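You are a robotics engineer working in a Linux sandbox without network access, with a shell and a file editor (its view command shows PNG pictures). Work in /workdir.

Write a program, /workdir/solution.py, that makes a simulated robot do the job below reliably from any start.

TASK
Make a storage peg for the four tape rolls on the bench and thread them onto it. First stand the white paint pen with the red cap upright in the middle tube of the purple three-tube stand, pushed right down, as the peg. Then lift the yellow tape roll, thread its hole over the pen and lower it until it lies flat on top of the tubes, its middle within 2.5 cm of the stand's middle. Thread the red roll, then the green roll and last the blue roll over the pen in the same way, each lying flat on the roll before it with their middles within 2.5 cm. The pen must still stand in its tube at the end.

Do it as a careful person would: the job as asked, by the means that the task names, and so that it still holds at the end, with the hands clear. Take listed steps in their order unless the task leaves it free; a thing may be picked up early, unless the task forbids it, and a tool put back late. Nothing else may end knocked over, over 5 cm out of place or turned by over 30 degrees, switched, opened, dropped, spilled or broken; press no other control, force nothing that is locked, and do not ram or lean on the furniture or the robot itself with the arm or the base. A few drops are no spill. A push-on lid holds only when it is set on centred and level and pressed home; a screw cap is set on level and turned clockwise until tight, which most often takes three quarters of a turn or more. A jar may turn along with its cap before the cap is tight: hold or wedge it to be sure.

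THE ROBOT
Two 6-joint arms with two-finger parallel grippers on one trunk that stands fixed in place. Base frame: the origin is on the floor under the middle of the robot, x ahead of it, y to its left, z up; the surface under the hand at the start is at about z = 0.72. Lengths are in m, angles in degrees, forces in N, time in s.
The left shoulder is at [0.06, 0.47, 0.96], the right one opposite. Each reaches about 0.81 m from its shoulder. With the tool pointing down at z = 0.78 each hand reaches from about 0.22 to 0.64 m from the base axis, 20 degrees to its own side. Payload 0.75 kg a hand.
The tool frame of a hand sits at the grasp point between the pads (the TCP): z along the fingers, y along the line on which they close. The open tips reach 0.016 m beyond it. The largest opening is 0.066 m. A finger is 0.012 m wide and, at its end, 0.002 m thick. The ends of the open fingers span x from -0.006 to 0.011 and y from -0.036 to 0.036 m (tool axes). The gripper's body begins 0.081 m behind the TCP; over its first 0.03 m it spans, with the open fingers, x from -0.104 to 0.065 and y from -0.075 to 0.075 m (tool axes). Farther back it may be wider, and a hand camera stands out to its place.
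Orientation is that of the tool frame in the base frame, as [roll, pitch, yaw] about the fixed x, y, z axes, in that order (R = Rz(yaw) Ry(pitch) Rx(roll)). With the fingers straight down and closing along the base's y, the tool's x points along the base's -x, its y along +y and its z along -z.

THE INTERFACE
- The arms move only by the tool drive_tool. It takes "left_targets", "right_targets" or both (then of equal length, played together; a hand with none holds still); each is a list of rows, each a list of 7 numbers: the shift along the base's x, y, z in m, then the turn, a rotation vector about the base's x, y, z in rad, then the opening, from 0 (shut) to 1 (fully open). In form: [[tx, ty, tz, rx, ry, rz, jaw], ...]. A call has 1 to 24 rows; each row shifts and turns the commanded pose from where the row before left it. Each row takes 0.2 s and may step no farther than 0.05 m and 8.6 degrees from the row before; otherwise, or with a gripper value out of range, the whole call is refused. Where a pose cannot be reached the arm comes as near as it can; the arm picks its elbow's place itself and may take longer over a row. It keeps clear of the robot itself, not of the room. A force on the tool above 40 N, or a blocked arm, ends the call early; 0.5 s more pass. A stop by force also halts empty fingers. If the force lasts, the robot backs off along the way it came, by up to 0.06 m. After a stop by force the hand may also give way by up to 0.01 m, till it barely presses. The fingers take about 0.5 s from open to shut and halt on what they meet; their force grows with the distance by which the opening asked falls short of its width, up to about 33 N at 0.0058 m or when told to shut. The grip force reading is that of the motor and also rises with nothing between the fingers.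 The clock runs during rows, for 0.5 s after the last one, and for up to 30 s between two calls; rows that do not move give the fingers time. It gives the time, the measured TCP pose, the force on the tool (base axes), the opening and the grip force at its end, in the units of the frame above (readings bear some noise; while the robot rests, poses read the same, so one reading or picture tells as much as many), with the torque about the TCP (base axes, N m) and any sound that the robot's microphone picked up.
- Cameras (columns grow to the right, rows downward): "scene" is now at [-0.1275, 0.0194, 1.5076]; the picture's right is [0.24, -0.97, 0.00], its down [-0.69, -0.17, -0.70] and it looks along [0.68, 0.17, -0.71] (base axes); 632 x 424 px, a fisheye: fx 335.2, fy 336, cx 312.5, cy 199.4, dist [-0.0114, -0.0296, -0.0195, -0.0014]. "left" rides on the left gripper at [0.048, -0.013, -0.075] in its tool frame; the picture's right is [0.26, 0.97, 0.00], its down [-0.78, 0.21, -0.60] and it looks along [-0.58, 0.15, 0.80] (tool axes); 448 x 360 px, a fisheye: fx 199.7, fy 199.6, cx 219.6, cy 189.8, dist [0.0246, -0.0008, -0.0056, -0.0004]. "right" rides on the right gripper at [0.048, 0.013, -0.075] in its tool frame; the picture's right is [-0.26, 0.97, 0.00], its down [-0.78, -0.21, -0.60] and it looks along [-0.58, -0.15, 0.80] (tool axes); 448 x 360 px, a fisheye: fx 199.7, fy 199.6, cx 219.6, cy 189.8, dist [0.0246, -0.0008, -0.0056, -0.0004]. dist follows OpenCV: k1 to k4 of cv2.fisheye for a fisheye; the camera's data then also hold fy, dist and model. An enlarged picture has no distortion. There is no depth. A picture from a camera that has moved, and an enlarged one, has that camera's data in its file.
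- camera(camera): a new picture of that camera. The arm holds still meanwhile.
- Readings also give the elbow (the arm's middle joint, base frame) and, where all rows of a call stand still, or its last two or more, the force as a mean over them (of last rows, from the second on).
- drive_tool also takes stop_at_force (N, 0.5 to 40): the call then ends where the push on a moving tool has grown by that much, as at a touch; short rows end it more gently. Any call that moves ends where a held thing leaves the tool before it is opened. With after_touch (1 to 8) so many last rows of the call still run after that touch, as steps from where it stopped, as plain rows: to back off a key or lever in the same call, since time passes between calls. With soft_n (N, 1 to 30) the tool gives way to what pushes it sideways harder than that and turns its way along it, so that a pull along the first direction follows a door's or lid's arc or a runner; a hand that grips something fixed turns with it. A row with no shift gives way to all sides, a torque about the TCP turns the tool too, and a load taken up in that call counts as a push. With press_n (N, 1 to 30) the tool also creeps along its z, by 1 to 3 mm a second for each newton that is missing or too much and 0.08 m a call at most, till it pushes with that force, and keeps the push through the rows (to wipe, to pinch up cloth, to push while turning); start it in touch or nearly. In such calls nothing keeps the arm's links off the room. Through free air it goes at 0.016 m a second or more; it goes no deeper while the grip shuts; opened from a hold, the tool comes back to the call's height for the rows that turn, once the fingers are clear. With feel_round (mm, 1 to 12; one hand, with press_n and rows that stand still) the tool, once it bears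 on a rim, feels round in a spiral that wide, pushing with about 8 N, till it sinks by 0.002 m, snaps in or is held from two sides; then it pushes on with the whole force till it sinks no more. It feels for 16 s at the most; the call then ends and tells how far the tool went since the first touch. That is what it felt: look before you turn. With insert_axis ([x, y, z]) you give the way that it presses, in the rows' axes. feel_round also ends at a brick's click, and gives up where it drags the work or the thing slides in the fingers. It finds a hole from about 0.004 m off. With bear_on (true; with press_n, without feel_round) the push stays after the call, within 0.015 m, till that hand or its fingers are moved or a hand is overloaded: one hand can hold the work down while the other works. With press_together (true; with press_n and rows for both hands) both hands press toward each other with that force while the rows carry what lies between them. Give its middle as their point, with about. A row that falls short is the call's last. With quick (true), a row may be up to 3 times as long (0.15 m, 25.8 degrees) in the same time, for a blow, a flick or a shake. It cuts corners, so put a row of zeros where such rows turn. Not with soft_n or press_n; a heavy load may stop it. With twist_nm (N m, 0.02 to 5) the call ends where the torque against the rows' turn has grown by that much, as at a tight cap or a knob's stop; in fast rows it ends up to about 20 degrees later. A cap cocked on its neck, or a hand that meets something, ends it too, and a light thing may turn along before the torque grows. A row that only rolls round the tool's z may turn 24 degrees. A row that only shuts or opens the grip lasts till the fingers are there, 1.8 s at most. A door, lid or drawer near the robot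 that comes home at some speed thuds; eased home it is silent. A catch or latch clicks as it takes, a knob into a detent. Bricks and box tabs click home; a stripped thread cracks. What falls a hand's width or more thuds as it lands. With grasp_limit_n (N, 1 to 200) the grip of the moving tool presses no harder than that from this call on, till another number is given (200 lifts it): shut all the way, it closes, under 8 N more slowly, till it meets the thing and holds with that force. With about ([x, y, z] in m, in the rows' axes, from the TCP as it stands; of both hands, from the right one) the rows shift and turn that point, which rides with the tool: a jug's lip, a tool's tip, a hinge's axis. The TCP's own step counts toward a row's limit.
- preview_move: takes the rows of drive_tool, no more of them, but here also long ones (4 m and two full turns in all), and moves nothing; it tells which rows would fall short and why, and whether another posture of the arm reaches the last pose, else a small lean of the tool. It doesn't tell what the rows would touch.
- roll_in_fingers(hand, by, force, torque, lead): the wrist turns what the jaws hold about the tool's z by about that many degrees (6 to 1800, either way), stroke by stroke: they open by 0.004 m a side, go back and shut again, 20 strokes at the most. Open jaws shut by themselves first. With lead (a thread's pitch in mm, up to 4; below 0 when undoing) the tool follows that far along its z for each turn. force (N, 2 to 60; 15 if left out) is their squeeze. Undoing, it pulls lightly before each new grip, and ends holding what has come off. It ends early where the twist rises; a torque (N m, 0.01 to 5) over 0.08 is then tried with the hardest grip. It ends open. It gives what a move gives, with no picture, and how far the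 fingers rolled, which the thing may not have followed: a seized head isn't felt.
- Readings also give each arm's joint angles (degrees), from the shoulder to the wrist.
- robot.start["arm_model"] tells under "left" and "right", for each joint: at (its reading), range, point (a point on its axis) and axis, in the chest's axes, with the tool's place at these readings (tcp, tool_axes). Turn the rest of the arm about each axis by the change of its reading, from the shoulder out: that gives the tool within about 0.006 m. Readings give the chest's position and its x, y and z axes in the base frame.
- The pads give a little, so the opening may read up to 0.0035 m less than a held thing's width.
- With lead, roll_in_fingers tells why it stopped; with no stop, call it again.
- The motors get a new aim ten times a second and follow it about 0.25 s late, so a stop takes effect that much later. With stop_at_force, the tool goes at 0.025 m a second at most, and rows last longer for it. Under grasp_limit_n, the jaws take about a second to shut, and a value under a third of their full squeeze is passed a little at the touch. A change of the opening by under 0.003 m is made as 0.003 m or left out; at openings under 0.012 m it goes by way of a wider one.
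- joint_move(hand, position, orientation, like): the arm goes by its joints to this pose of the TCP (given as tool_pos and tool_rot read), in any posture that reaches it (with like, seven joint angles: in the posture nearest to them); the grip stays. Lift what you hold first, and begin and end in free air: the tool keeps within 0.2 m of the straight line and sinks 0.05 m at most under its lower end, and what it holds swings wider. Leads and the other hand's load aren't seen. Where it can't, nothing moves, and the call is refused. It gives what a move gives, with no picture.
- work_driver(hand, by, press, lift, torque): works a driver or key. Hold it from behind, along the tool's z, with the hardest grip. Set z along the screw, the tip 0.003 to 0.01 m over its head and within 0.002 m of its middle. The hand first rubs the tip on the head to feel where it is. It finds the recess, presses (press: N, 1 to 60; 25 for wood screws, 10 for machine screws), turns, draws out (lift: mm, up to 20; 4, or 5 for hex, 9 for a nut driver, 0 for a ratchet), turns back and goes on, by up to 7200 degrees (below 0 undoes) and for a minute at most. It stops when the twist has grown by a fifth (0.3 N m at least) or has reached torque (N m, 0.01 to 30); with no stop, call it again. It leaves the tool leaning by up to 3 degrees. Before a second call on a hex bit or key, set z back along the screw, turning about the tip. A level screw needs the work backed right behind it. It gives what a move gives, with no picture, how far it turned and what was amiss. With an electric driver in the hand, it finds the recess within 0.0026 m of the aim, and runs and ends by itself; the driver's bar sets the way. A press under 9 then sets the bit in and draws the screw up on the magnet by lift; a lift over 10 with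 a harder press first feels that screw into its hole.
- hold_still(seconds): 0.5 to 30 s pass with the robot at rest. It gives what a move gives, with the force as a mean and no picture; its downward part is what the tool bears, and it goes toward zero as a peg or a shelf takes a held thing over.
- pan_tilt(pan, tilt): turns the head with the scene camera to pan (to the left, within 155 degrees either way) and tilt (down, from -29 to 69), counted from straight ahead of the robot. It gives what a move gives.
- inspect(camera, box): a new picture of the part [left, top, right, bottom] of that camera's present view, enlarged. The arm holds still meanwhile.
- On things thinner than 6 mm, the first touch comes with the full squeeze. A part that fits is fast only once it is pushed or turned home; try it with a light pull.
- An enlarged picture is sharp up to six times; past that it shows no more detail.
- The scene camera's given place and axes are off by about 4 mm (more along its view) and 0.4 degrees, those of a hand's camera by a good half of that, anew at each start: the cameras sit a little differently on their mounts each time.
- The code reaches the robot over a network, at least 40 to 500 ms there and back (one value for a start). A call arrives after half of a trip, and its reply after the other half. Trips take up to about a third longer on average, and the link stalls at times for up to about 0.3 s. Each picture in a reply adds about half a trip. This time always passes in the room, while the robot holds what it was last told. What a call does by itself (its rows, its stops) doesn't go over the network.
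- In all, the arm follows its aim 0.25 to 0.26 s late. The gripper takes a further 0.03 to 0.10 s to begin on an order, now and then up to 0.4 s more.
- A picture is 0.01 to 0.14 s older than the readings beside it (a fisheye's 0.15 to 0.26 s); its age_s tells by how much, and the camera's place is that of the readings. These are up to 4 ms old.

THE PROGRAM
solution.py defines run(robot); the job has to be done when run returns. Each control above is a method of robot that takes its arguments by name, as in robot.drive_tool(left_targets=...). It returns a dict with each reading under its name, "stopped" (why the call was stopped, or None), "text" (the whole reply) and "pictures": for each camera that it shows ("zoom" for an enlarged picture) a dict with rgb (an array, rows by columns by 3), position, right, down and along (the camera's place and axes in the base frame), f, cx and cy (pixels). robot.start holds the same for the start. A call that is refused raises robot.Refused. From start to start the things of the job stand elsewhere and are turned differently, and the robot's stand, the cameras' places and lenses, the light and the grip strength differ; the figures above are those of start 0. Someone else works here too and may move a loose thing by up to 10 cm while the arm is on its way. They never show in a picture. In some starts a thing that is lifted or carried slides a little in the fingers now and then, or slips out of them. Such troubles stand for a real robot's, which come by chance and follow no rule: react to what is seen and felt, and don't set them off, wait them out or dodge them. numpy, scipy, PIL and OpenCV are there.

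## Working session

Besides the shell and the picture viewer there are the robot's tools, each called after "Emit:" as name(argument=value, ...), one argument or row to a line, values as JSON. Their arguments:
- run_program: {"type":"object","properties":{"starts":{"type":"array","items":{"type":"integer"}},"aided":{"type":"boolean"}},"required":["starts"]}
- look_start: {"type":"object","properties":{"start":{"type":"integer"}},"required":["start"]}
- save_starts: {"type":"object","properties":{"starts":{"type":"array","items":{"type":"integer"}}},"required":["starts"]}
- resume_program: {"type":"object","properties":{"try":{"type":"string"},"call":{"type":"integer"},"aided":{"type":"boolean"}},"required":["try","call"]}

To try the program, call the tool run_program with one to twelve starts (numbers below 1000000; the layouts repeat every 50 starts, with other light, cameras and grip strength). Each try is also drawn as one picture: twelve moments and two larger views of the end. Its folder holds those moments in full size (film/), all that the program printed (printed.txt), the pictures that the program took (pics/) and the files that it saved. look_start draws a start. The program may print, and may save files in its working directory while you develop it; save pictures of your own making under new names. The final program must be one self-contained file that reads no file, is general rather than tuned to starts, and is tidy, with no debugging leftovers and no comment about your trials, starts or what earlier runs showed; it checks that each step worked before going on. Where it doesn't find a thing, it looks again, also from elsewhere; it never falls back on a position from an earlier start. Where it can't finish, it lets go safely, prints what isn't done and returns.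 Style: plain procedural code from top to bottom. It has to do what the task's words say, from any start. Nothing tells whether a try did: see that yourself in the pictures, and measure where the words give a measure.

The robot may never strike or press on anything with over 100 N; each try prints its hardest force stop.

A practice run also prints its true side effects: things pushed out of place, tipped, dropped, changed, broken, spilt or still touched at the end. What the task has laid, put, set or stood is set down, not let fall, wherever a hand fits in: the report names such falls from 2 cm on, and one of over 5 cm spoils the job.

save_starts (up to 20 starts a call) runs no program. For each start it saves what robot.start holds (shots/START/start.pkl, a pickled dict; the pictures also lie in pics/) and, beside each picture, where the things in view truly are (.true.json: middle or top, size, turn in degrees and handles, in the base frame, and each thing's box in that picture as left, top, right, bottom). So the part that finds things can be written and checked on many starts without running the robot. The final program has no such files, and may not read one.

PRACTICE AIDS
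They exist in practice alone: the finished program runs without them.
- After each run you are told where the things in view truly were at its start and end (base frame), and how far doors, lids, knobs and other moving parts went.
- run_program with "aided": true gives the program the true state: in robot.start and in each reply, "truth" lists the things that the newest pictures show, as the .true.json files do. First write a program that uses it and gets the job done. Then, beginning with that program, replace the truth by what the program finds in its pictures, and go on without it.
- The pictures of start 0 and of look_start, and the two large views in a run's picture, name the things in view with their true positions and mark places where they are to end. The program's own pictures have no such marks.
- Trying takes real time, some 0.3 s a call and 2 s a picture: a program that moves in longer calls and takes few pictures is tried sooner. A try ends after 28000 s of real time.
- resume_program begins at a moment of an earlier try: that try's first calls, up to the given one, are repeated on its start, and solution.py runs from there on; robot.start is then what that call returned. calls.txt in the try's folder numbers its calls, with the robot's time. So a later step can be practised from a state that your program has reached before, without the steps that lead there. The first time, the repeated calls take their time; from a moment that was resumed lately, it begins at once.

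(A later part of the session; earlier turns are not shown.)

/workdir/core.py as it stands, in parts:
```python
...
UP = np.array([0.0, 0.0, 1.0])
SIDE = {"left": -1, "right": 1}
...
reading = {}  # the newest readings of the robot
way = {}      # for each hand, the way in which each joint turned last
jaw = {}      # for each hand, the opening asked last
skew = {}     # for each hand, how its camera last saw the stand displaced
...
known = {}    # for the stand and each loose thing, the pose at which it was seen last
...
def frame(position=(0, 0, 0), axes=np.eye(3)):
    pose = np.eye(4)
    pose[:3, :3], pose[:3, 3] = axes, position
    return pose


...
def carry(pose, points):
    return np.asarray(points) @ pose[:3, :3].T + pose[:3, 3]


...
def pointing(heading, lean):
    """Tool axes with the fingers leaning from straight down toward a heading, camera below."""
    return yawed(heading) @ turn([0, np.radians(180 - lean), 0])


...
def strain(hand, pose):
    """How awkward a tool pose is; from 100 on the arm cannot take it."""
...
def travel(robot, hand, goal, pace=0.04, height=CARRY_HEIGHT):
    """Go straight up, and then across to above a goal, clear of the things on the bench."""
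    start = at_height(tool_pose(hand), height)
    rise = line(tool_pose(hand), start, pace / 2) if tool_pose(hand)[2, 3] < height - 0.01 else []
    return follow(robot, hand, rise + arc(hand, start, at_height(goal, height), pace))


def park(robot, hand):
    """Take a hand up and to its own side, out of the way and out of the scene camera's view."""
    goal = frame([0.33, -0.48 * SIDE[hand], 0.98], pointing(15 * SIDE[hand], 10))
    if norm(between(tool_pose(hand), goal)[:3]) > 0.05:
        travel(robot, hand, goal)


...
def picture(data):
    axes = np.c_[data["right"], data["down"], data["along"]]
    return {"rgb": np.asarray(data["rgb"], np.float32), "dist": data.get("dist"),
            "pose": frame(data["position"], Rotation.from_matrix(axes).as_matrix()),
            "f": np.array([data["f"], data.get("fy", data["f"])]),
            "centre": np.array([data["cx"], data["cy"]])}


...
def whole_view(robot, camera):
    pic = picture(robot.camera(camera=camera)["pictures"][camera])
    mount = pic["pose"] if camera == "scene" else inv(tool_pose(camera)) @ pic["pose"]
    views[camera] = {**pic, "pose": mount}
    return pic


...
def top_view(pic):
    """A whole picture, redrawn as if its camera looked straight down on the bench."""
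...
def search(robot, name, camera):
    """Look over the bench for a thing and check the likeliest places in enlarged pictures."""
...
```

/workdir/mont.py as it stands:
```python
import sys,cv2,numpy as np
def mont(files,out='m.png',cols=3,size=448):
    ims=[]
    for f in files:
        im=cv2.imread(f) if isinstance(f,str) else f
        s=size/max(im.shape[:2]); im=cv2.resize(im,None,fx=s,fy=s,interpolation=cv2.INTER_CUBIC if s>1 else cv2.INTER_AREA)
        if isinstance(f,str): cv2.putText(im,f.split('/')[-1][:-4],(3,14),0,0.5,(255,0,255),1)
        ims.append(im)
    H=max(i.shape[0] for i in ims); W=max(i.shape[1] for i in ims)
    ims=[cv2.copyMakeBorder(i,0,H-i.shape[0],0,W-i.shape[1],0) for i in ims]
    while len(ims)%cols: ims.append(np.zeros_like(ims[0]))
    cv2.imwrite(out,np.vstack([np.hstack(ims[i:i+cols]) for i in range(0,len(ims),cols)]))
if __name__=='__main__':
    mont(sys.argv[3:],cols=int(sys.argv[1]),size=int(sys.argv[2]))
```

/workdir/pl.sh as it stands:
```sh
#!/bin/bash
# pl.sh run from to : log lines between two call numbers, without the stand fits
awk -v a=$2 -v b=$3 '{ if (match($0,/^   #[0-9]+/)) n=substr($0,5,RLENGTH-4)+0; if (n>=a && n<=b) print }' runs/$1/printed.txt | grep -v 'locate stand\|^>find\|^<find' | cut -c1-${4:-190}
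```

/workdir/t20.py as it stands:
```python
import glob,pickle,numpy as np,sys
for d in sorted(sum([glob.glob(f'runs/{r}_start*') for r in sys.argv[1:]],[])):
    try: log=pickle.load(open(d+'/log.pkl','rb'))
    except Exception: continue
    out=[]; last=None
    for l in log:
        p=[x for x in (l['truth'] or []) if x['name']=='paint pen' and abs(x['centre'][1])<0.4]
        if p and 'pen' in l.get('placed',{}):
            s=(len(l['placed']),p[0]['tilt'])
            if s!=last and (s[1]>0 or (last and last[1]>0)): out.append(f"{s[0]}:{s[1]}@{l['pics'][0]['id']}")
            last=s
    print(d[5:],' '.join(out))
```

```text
truly, at the end (base frame, m): paint pen middle [0.514, 0.115, 0.789], turned 8.0 degrees; paint pen stand middle well top [0.517, 0.115, 0.728], turned 90.0 degrees; tape roll middle [0.522, 0.117, 0.778], turned -59.0 degrees; assembly bench top [0.71, 0.05, 0.72], turned 0.0 degrees; tape roll middle [0.52, 0.118, 0.798], turned -47.0 degrees; tape roll middle [0.517, 0.117, 0.818], turned -49.0 degrees; masking tape middle [0.514, 0.116, 0.834], turned 40.0 degrees; sponge middle [0.44, -0.68, 0.736]; paint pen middle [0.54, -0.661, 0.728], turned 0.0 degrees; game turret middle [0.54, 0.7, 0.748], turned -95.0 degrees; printed vase middle [0.651, 0.471, 0.765], turned 20.0 degrees; game turret middle [0.48, 0.76, 0.748], turned -88.0 degrees; test cube middle [0.63, -0.57, 0.73], turned -88.0 degrees; leather key tag middle [0.63, -0.38, 0.722], turned -88.0 degrees; printed vase middle [0.652, 0.58, 0.765], turned 0.0 degrees; paint pen cap middle [0.54, -0.715, 0.729], turned 0.0 degrees
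truly, parts that move: insert press power switch turns from 0 (shut) to 24 (open) degrees: -0 at the start, -0 to -0 on the way, -0 at the end; insert press ram slides from 0 (shut) to 58 (open) mm: -0 at the start, -0 to -0 on the way, -0 at the end
q[22, 35, 0, 79, 48, 47, -75] F[-0.9, -0.4, -9.5] w0.0174
<bring True
   #228 t300.1 l n12 p[0.3303, 0.4782, 0.9959] q[-4, -22, 0, 125, 3, 67, -20] F[12.3, -0.3, 2.0] w0.0174
>check ['blue', 'right'] call 228
 [229] locate stand sup 0.99 [521.2 122.1 725.7] ax[-0.7 -0.2 57.3] d[ 0.5  0.2 -0.4  0.  -0.   0. ]
 [230] locate stand sup 0.99 [516.6 116.4 717.4] ax[ 0.3  0.3 57.3] d[-0.4 -0.2  0.2 -0.   0.  -0. ]
   #231 t303.9 r n14 p[0.3299, -0.476, 0.9905] q[-4, -21, 0, 126, 4, 66, -21] F[12.7, 0.0, 0.4] w0.0658
MEASURE [229, 230] blue sup 0.96 off [-3.4  1.5 -0.1] ax [-0.1  0. ] dguess [-3.4  1.5 -0.1] tilt 0 ERR [-0.4  0.5 -0.1]
MEASURE [229, 230] cap sup 0.95 off [-3.1  0.4 -0.5] ax [-0.9 -0.3] dguess [-0.2 -0.3  0.4] TRUE [-3.  0. 61.] tilt 0 ERR [-1.9 -0.2 53.5]
<check [np.True_, True]
<put_in_place None
The pen stands in the middle tube with the four rolls round it.
............................................................................................................................................................................................................................................................................................................
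............................................................................................................................................................................................................................................................................................................
............................................................................................................................................................................................................................................................................................................
............................................................................................................................................................................................................................................................................................................
............................................................................................................................................................................................................................................................................................................
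EVENTS ['pen', 'yellow', 'red', 'green', 'blue'] ['lay_down(right)#192', 'shift_over(blue)#192'] real 979 cpu 18

start 125: the program ran to its end; ended at 300 s after 217 calls; force stops 0; side effects: none; picture: runs/040_start125/film.png
truly, at the start (base frame, m): paint pen middle [0.309, -0.02, 0.728], turned -90.0 degrees; paint pen stand middle well top [0.447, -0.055, 0.728], turned 90.0 degrees; tape roll middle [0.38, 0.166, 0.73], turned 28.0 degrees; assembly bench top [0.66, -0.05, 0.72], turned 0.0 degrees; tape roll middle [0.35, -0.2, 0.73], turned 0.0 degrees; tape roll middle [0.522, 0.208, 0.73], turned -103.0 degrees; masking tape middle [0.444, -0.367, 0.726], turned 84.0 degrees; paint pen cap middle [0.255, -0.02, 0.728], turned -90.0 degrees; ball bearing middle [0.555, -0.185, 0.723], turned -92.0 degrees; paint pen stand middle [0.447, -0.055, 0.744], turned 90.0 degrees; badge back middle [0.562, -0.3, 0.723], turned -88.0 degrees; idler wheel middle [0.562, -0.1, 0.729], turned -88.0 degrees; ball bearing middle [0.595, -0.2, 0.723], turned -88.0 degrees; printed mount middle [0.56, 0.115, 0.729], turned -88.0 degrees; ball bearing middle [0.63, -0.18, 0.723], turned -95.0 degrees; badge front middle [0.562, -0.385, 0.723], turned -88.0 degrees
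truly, at the end (base frame, m): paint pen middle [0.448, -0.053, 0.789], turned 162.0 degrees; paint pen stand middle well top [0.447, -0.055, 0.728], turned 90.0 degrees; tape roll middle [0.452, -0.054, 0.778], turned -77.0 degrees; assembly bench top [0.66, -0.05, 0.72], turned 0.0 degrees; tape roll middle [0.451, -0.056, 0.798], turned 122.0 degrees; tape roll middle [0.449, -0.054, 0.818], turned -102.0 degrees; masking tape middle [0.446, -0.053, 0.834], turned 99.0 degrees; game turret middle [0.49, 0.6, 0.748], turned -95.0 degrees; game turret middle [0.43, 0.66, 0.748], turned -88.0 degrees; printed vase middle [0.602, 0.48, 0.765], turned 0.0 degrees; printed vase middle [0.601, 0.371, 0.765], turned 20.0 degrees; badge front middle [0.562, -0.385, 0.723], turned -88.0 degrees; leather key tag middle [0.58, -0.48, 0.722], turned -88.0 degrees; toy rocket middle [0.58, 0.62, 0.757], turned -95.0 degrees; badge back middle [0.562, -0.3, 0.723], turned -88.0 degrees; toy rocket middle [0.55, 0.72, 0.757], turned -88.0 degrees
truly, parts that move: insert press power switch turns from 0 (shut) to 24 (open) degrees: -0 at the start, -0 to -0 on the way, -0 at the end; bench scale tare button slides from 0 (shut) to 3 (open) mm: -0 at the start, -0 to -0 on the way, -0 at the end; badge press ram slides from 0 (shut) to 46 (open) mm: -0 at the start, -0 to -0 on the way, -0 at the end; arbor press ram slides from 0 (shut) to 50 (open) mm: -0 at the start, -0 to -0 on the way, -0 at the end
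   #213 t293.1 r n8 p[0.4798, -0.0753, 0.8921] q[34, 31, 0, 88, 48, 36, -75] F[-3.2, -0.2, -9.6] w0.0175
<bring True
   #214 t296.4 r n13 p[0.3331, -0.4765, 0.9992] q[-3, -22, 0, 124, 3, 67, -20] F[14.4, -0.3, 1.7] w0.0175
>check ['blue', 'left'] call 214
 [215] locate stand sup 0.99 [453.9 -56.3 720. ] ax[-0.6  0.2 57.3] d[ 0.1 -0.  -0.1 -0.  -0.  -0. ]
 [216] locate stand sup 0.99 [450.3 -58.9 727.1] ax[ 0.3  1.5 57.3] d[-0.2  0.3  0.6 -0.   0.1  0.1]
   #217 t300.1 l n11 p[0.3297, 0.4774, 0.9816] q[-4, -21, 0, 127, 4, 64, -21] F[12.2, 1.3, 0.5] w0.0661
MEASURE [215, 216] blue sup 0.93 off [-0.4  1.6 -0.1] ax [0.3 0. ] dguess [-0.4  1.6 -0.1] tilt 0 ERR [ 0.6 -0.4 -0.1]
MEASURE [215, 216] cap sup 0.99 off [ 1.1  1.5 -0.5] ax [-0.7  0.4] dguess [ 0.7 -0.1  0.4] TRUE [ 1.  2. 61.] tilt 0 ERR [-1.3  0.3 53.5]
<check [np.True_, True]
<put_in_place None
The pen stands in the middle tube with the four rolls round it.
............................................................................................................................................................................................................................................................................................................
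............................................................................................................................................................................................................................................................................................................
............................................................................................................................................................................................................................................................................................................
............................................................................................................................................................................................................................................................................................................
............................................................................................................................................................................................................................................................................................................
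EVENTS ['pen', 'yellow', 'red', 'green', 'blue'] [] real 843 cpu 13
```

```bash
cd /workdir && ./pl.sh 040_start116 0 45 200; ./pl.sh 039_start76 0 22 200; python t20.py 040; ls runs/040_start116/pics | head -30
```

```text
>put_in_place ['pen'] call 3
   #4 t3.9 l n6 p[0.3274, 0.4772, 0.9855] q[-5, -21, 0, 127, 5, 66, -22] F[10.3, 0.2, 1.3] w0.066
   #5 t6.6 r n10 p[0.3295, -0.4763, 0.9832] q[-5, -20, 0, 126, 5, 66, -21] F[11.8, -0.2, 1.9] w0.066
 [9] locate pen sup 0.15 REJECTED [630.8 811.2 726.3] ax[-29.7 -49.   -1.5] d[-3.5  1.2 -1.8  1.3 -0.7  3.8]
   #10 t11.5 r n10 p[0.3006, -0.1059, 0.9239] q[51, 34, 0, 70, 12, 98, 30] F[-12.2, -15.7, -1.9] w0.066
 [12] locate pen sup 0.15 REJECTED [676.7  31.9 729.9] ax[-53.  -21.7  -1.3] d[ 3.9  0.9  1.8  0.1 -1.4 -2.8]
 [13] locate pen sup 0.14 REJECTED [611.6  16.2 730.5] ax[ 5.3 57.   1.6] d[ 0.2  2.5  2.4  1.6 -0.1 -0.3]
 [14] locate pen sup 0.17 REJECTED [622.9  75.3 727. ] ax[ -9.2 -56.5   1.4] d[-0.3 -1.1 -1.1 -1.4  0.2  0.7]
   #15 t16.3 r n11 p[0.329, -0.4763, 0.9848] q[-4, -21, 0, 126, 4, 66, -21] F[10.1, -0.7, 2.9] w0.066
   #16 t19.1 l n10 p[0.3062, 0.1045, 0.9221] q[51, 35, 0, 68, 12, 99, 30] F[-11.7, 14.1, -2.0] w0.066
 [18] locate pen sup 0.10 REJECTED [299.6 -31.4 728.6] ax[-19.6 -53.8  -1.3] d[-1.7  2.9  0.5  1.2 -0.5 -0.1]
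 [19] locate pen sup 0.70 [321.3  35.9 733.4] ax[-57.3   1.    1.2] d[ 6.6 -0.6  5.3 -0.1  1.2 -1. ]
   #20 t23.5 l n11 p[0.3306, 0.4735, 0.9855] q[-4, -21, 0, 126, 5, 66, -21] F[10.6, -0.4, 3.9] w0.066
>plan_shift ['pen', np.float64(0.23750000000000004), 100] call 20
<plan_shift ['left', '[11.2 -0.  76.5] ax[-55.3   0.   14.8]', 0, '[406.2 183.9 728.1] ax[-49.6 -28.6   0. ]']
>shift_over ['pen', 'left', 0] call 20
GRIP pen left z [-0.97, 0.0, 0.26] x [-0.26, 0.0, -0.97] heading 0 cost 4.2
>pick_up ['pen', 'left', 0] call 20
   #21 t30.4 l n24 p[0.2859, 0.0706, 0.9207] q[54, 29, 0, 77, 14, 83, -116] F[-9.9, 12.4, -2.2] w0.066
   #22 t31.5 l n2 p[0.256, 0.0431, 0.9156] q[59, 33, 0, 72, 15, 87, -124] F[-9.2, 15.0, -2.0] w0.066
   #23 t33.3 l n5 p[0.2552, 0.0389, 0.8337] q[60, 38, 0, 79, 14, 72, -127] F[2.7, -2.5, 4.6] w0.066
 [24] locate pen sup 0.85 [322.6  31.  732.1] ax[-57.3   1.5   0.6] d[ 1.3 -4.9 -1.3 -0.1 -0.6 -0.6]
   #25 t35.0 l n3 p[0.248, 0.0335, 0.7842] q[61, 43, 0, 80, 15, 66, -128] F[0.3, 1.0, 5.7] w0.066
 [26] locate pen sup 0.83 [322.7  29.9 730.5] ax[-57.3   1.4   0.6] d[ 0.1 -1.1 -1.5  0.1 -0.   0.1]
   #27 t36.8 l n2 p[0.2465, 0.0335, 0.7824] q[61, 43, 0, 80, 15, 66, -128] F[-0.8, 1.6, 4.0] w0.0341
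   #28 t38.4 l n4 p[0.2459, 0.0322, 0.756] q[61, 46, 0, 80, 15, 63, -128] F[1.1, -0.9, 5.2] w0.0341
   #29 t40.1 l n5 p[0.2454, 0.0333, 0.7416] q[61, 48, 0, 80, 16, 61, -129] F[-2.2, 4.3, 5.3] w0.0341 press
   #30 t41.9 l n5 p[0.2452, 0.0333, 0.7392] q[61, 48, 0, 80, 16, 61, -129] F[-5.3, 11.5, 12.7] w0.0347 press
   #31 t43.6 l n5 p[0.2453, 0.0333, 0.7392] q[61, 48, 0, 80, 16, 61, -129] F[-4.7, 9.0, 9.1] w0.0347 press
   #32 t44.6 l n1 p[0.2456, 0.0337, 0.7402] q[61, 48, 0, 80, 16, 62, -129] F[-3.1, 3.1, -5.8] w0.0341
   #33 t45.9 l n2 p[0.2458, 0.0335, 0.7406] q[61, 48, 0, 80, 16, 62, -129] F[1.4, -4.1, -0.1] w0.0146
<pick_up True
>lay_down ['left', 0.82] call 33
   #34 t49.3 l n13 p[0.3361, 0.1449, 0.8169] q[43, 30, 0, 97, 16, 59, -116] F[11.6, -11.5, -3.8] w0.0146
   #35 t50.8 l n4 p[0.3402, 0.1453, 0.7637] q[43, 36, 0, 98, 18, 52, -119] F[0.3, -1.1, 5.2] w0.0146
   #36 t51.8 l n1 p[0.3416, 0.145, 0.7594] q[42, 37, 0, 98, 19, 51, -120] F[-6.4, 5.5, 4.7] w0.0146
   #37 t53.5 l n5 p[0.342, 0.1454, 0.7486] q[42, 38, 0, 98, 19, 49, -121] F[-6.1, 5.4, 4.7] w0.0146 press
   #38 t55.3 l n5 p[0.342, 0.145, 0.739] q[42, 40, 0, 98, 19, 48, -121] F[-8.3, 7.5, 9.3] w0.0146 press
   #39 t57.0 l n5 p[0.3427, 0.1443, 0.7391] q[42, 40, 0, 98, 19, 48, -121] F[-8.4, 7.6, 9.6] w0.0146 press
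   #40 t58.0 l n1 p[0.3415, 0.1462, 0.7397] q[42, 40, 0, 98, 19, 49, -121] F[-5.0, 3.1, -4.9] w0.0146
   #41 t59.8 l n2 p[0.3416, 0.1454, 0.7397] q[42, 40, 0, 98, 19, 49, -121] F[-0.7, -0.1, -0.1] w0.0344
   #42 t62.1 l n8 p[0.3441, 0.1486, 0.7935] q[42, 33, 0, 97, 17, 56, -119] F[-1.5, 0.5, -8.5] w0.0344
<lay_down None
<shift_over None
   #43 t67.7 l n24 p[0.3748, 0.3938, 0.9694] q[11, -7, 0, 116, 5, 66, -46] F[12.1, -3.5, 2.5] w0.0344
   #44 t69.8 l n7 p[0.3327, 0.4748, 0.9885] q[-2, -20, 0, 125, 1, 67, -17] F[11.6, -1.3, 1.7] w0.0344
 [48] locate pen sup 0.91 [404.3 192.2 734.1] ax[-48.9 -29.9  -0.4] d[ 0.8 -7.5  6.   0.3 -0.3 -3.6]
GRIP pen left z [-0.77, 0.0, -0.64] x [-0.64, 0.0, 0.77] heading 0 cost 2.3
>pick_up ['pen', 'left', 0] call 48
>put_in_place ['pen'] call 3
   #4 t4.7 l n8 p[0.3296, 0.4794, 0.9814] q[-5, -20, 0, 127, 5, 65, -22] F[11.6, 0.5, 4.2] w0.0659
   #5 t7.5 r n10 p[0.3319, -0.4775, 0.9834] q[-5, -20, 0, 126, 5, 66, -22] F[10.6, -0.7, 3.5] w0.0659
 [9] locate pen sup 0.28 REJECTED [631.6 712.7 730.2] ax[-39. -42.  -0.] d[ 0.7 -0.7  2.1 -0.1 -0.1  2.1]
 [10] locate pen sup 0.33 REJECTED [ 529.4 -579.   721.7] ax[-2.1 57.3  0.6] d[-5.9 -4.5 -6.4  0.6  0.1  2.1]
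 [11] locate pen sup 0.16 REJECTED [571.4 731.3 726.9] ax[-14.6 -55.4   0.1] d[ 0.5 -4.5 -1.2 -0.1 -0.   0.3]
   #12 t13.5 r n10 p[0.2988, -0.1037, 0.9261] q[52, 34, 0, 69, 12, 99, 31] F[-11.3, -15.0, -2.1] w0.0659
 [14] locate pen sup 0.62 [315.8 -11.4 736. ] ax[-57.2   3.3   2.2] d[ 6.  -9.   7.9  0.2  2.2 -3.3]
   #15 t17.6 r n11 p[0.3294, -0.4757, 0.9844] q[-4, -21, 0, 126, 5, 66, -21] F[11.0, 0.1, 3.8] w0.0659
>plan_shift ['pen', np.float64(0.24250000000000005), 100] call 15
<plan_shift ['left', '[11.2 -0.  76.5] ax[-55.3   0.   14.8]', 0, '[361.4 178.7 728.1] ax[-28.7 -49.6   0. ]']
>shift_over ['pen', 'left', 0] call 15
GRIP pen left z [-0.97, 0.0, 0.26] x [-0.26, 0.0, -0.97] heading 0 cost 5.0
>pick_up ['pen', 'left', 0] call 15
   #16 t24.4 l n24 p[0.2903, 0.0269, 0.9178] q[57, 39, 0, 61, 15, 91, -114] F[-12.7, 19.4, -3.1] w0.0659
   #17 t25.6 l n2 p[0.2522, -0.0034, 0.9115] q[62, 43, 0, 54, 16, 94, -122] F[-13.2, 23.3, -2.8] w0.0659
   #18 t27.2 l n4 p[0.252, -0.0073, 0.8402] q[62, 46, 0, 62, 15, 81, -125] F[1.9, -5.1, 4.7] w0.0659
 [19] locate pen sup 0.95 [321.5 -23.6 721.1] ax[-57.3  -1.6  -1.1] d[  5.7 -12.1 -14.9   0.2  -3.3   4.9]
   #20 t29.2 l n4 p[0.2475, -0.0234, 0.7699] q[65, 53, 0, 63, 13, 70, -119] F[-7.7, 16.7, 4.5] w0.0659
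 [21] locate pen sup 0.85 [320.2 -22.3 726.6] ax[-57.2  -1.8  -1.9] d[-1.3  1.2  5.5  0.1 -0.8  0.2]
   #22 t31.1 l n2 p[0.2481, -0.0242, 0.7696] q[65, 53, 0, 63, 13, 70, -119] F[-3.8, 10.4, 3.5] w0.034
040_start100 
040_start109 
040_start110 
040_start111 
040_start113 
040_start116 
040_start120 1:1@86 1:0@91
040_start121 
040_start122 
040_start123 
040_start125 
000_left.json
000_left.png
000_right.json
000_right.png
000_scene.json
000_scene.png
001_left.json
001_left.png
002_right.json
002_right.png
007_scene.json
007_scene.png
008_zoom.json
008_zoom.png
009_scene.json
009_scene.png
010_zoom.json
010_zoom.png
012_right.json
012_right.png
013_zoom.json
013_zoom.png
014_zoom.json
014_zoom.png
015_zoom.json
015_zoom.png
020_left.json
020_left.png
021_zoom.json
021_zoom.png
```

```bash
cd /workdir && cat > t26.py <<'EOF'
import json,cv2,numpy as np,sys
from core import *
from mont import mont
def load(path):
    d=json.load(open(path+'.json')); d['rgb']=cv2.imread(path+'.png')[...,::-1]
    return d
ims=[]
for p in sys.argv[1:]:
    d=load(p); print({k:v for k,v in d.items() if k!='rgb'}) if not ims else None
    ims.append(np.uint8(d['rgb'][...,::-1]).copy())
    try:
        t=top_view(picture(d)); ims.append(np.uint8(t['rgb'][...,::-1]).copy())
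    except Exception as e: print(e)
mont(ims,'m.png',2,640)
EOF
python t26.py runs/040_start116/pics/009_scene runs/040_start116/pics/012_right runs/040_start116/pics/020_left
```

```text
{'position': [-0.1333, 0.0038, 1.4957], 'right': [0.0523, -0.9986, 0.0], 'down': [-0.8089, -0.0423, -0.5864], 'along': [0.5856, 0.0306, -0.8101], 'f': 335.2, 'cx': 312.5, 'cy': 199.4, 'fy': 336.0, 'dist': [-0.0114, -0.0296, -0.0195, -0.0014], 'model': 'fisheye', 'age_s': 0.174}
```

View /workdir/m.png

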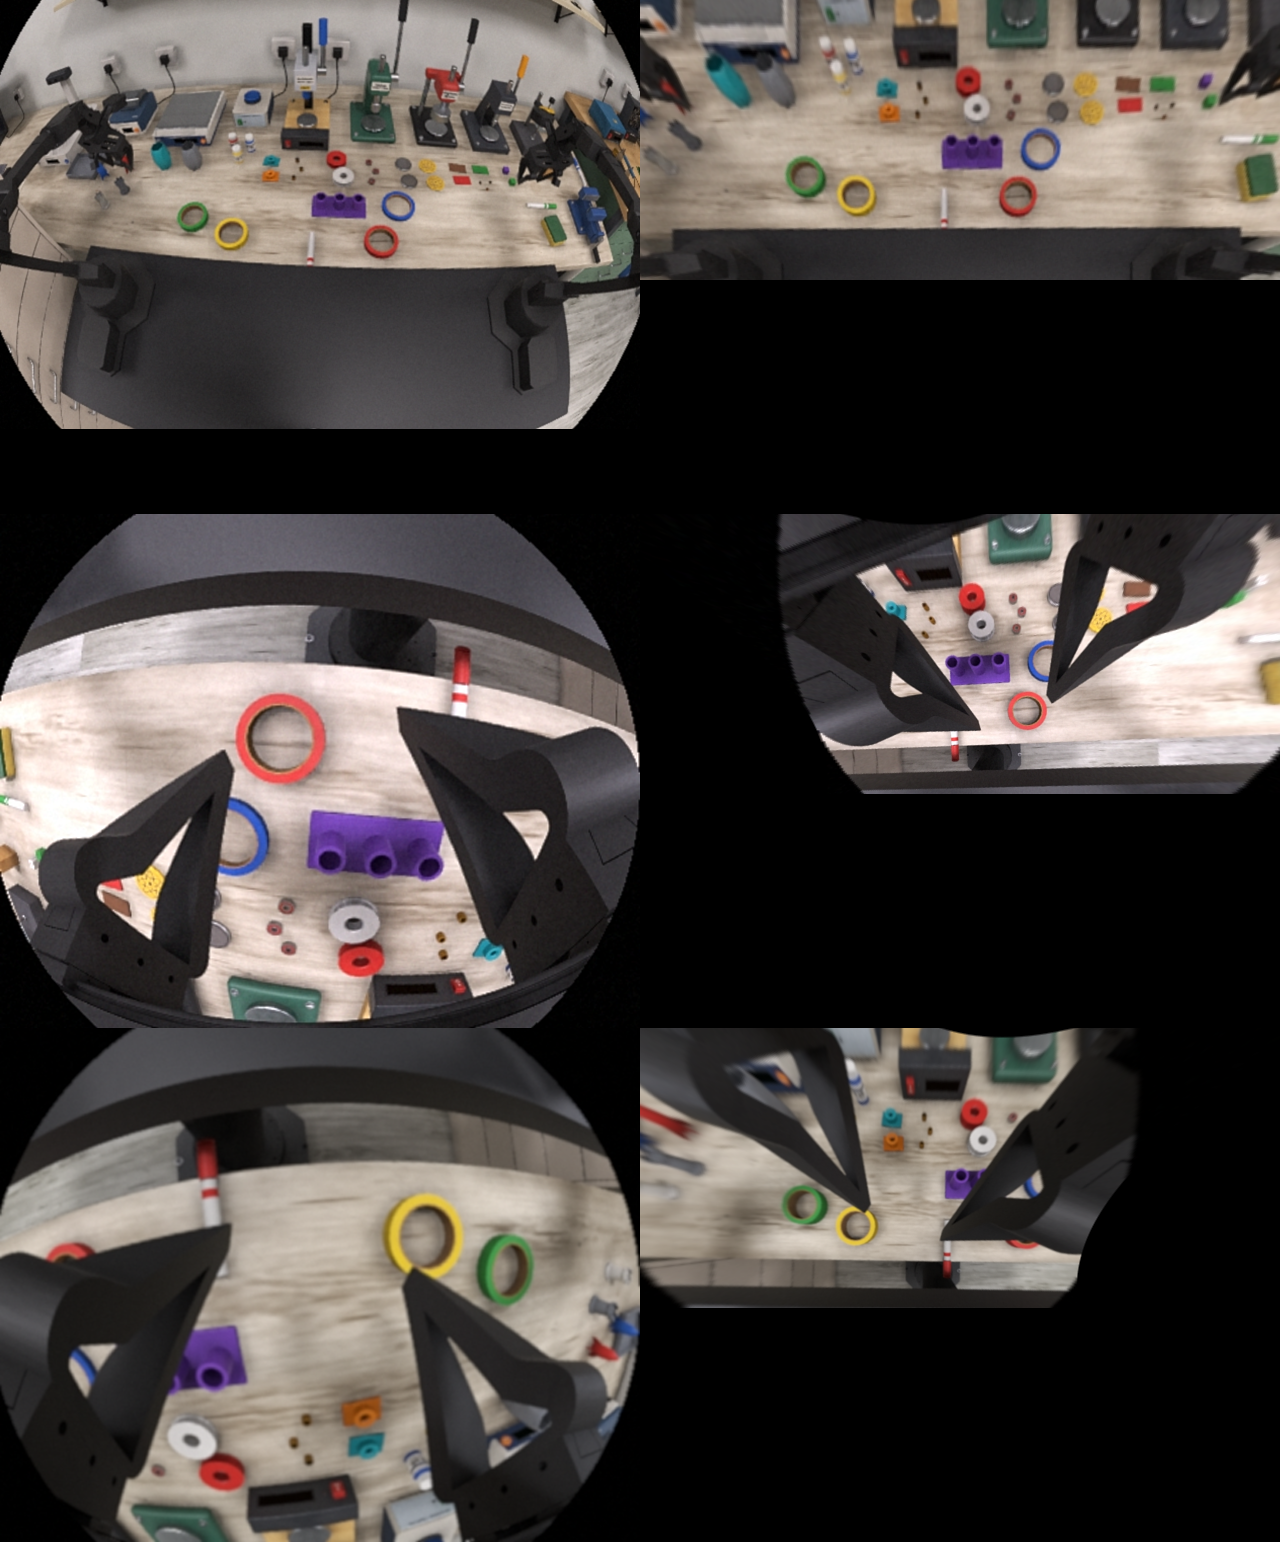

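```bash
cd /workdir && python - <<'EOF'
import glob,json,os,re
out={}
for f in glob.glob('shots/*/pics/*scene.true.json'):
    s=int(f.split('/')[1]); T=json.load(open(f))
    T=T if isinstance(T,list) else T.get('things',T)
    p=[t for t in T if t['name'].startswith('paint pen') and 'stand' not in t['name'] and abs(t['centre'][1])<0.4]
    b=[t for t in T if 'bench' in t['name'] and 'top' in t]
    out[s]=([ (t['name'][9:],t['centre'][:2]) for t in p][:1], b[0]['top'][:2] if b else None)
for s in sorted(out): 
    if s<40: print(s,out[s])
from core import *
for x,y,lean in ((0.35,0.1,-15),(0.3,0.1,-25),(0.33,0.25,-20),(0.42,0.15,0),(0.36,0.42,-10)):
    print(x,y,lean,[round(strain(h,frame([x,-y*SIDE[h],0.93],pointing(20*SIDE[h],lean))),1) for h in SIDE])
EOF
```

```text
0 ([('', [0.359, 0.03])], [0.71, 0.0])
1 ([('', [0.309, 0.08])], [0.66, 0.05])
2 ([('', [0.359, 0.08])], [0.71, 0.05])
3 ([('', [0.309, 0.03])], [0.66, 0.0])
4 ([('', [0.309, 0.03])], [0.66, 0.0])
5 ([('', [0.309, -0.02])], [0.66, -0.05])
6 ([('', [0.259, -0.02])], [0.61, -0.05])
7 ([('', [0.309, 0.03])], [0.66, 0.0])
8 ([('', [0.309, 0.03])], [0.66, 0.0])
9 ([('', [0.359, 0.08])], [0.71, 0.05])
10 ([('', [0.359, 0.03])], [0.71, 0.0])
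11 ([('', [0.309, 0.03])], [0.66, 0.0])
12 ([('', [0.359, 0.03])], [0.71, 0.0])
13 ([('', [0.309, -0.07])], [0.66, -0.1])
14 ([('', [0.309, 0.03])], [0.66, 0.0])
15 ([('', [0.309, 0.08])], [0.66, 0.05])
16 ([('', [0.259, 0.03])], [0.61, 0.0])
17 ([('', [0.359, -0.02])], [0.71, -0.05])
18 ([('', [0.309, 0.03])], [0.66, 0.0])
19 ([('', [0.309, 0.08])], [0.66, 0.05])
20 ([('', [0.359, -0.02])], [0.71, -0.05])
21 ([('', [0.309, 0.08])], [0.66, 0.05])
22 ([('', [0.359, 0.03])], [0.71, 0.0])
23 ([('', [0.359, 0.08])], [0.71, 0.05])
24 ([('', [0.359, -0.02])], [0.71, -0.05])
25 ([('', [0.309, -0.02])], [0.66, -0.05])
26 ([('', [0.259, -0.02])], [0.61, -0.05])
27 ([('', [0.309, 0.08])], [0.66, 0.05])
28 ([('', [0.309, 0.03])], [0.66, 0.0])
29 ([('', [0.259, 0.03])], [0.61, 0.0])
30 ([('', [0.309, 0.08])], [0.66, 0.05])
31 ([('', [0.309, -0.02])], [0.66, -0.05])
32 ([('', [0.309, 0.03])], [0.66, 0.0])
33 ([('', [0.309, 0.08])], [0.66, 0.05])
34 ([('', [0.309, 0.03])], [0.66, 0.0])
35 ([('', [0.309, 0.03])], [0.66, 0.0])
36 ([('', [0.309, -0.02])], [0.66, -0.05])
37 ([('', [0.359, 0.03])], [0.71, 0.0])
38 ([('', [0.259, -0.02])], [0.61, -0.05])
39 ([('', [0.359, 0.08])], [0.71, 0.05])
0.35 0.1 -15 [np.float64(0.9), np.float64(0.9)]
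0.3 0.1 -25 [np.float64(0.9), np.float64(0.9)]
0.33 0.25 -20 [np.float64(0.5), np.float64(0.5)]
0.42 0.15 0 [np.float64(0.7), np.float64(0.7)]
0.36 0.42 -10 [np.float64(0.4), np.float64(0.4)]
```

```bash
cd /workdir && cat > exp8.py <<'EOF'

def run(robot):
    reading.update(robot.start)
    for hand in SIDE:
        way[hand], jaw[hand], skew[hand] = np.zeros(6), 1.0, frame()
        whole_view(robot, hand)
    reading.update(robot.pan_tilt(pan=3, tilt=54))
    for hand in SIDE: park(robot,hand)
    out=[]
    for hand in ("right","left"):
        for x,y,lean in ((0.35,0.1,-15),(0.33,0.25,-20),(0.33,0.05,-20)):
            travel(robot, hand, frame([x, -y * SIDE[hand], 0.93], pointing(20 * SIDE[hand], lean)))
            known.clear()
            got=search(robot,'pen',hand)
            out.append(f"{hand[0]} {x},{y},{lean}: "+(str(np.round(carry(known['pen'],0.068*UP)*1000).tolist())+str(np.round(known['pen'][:3,2],1).tolist()) if got else 'NO'))
        park(robot,hand)
    print('\n'.join(out))
EOF
cat core.py exp8.py > solution.py
```

```text
(no output)
```

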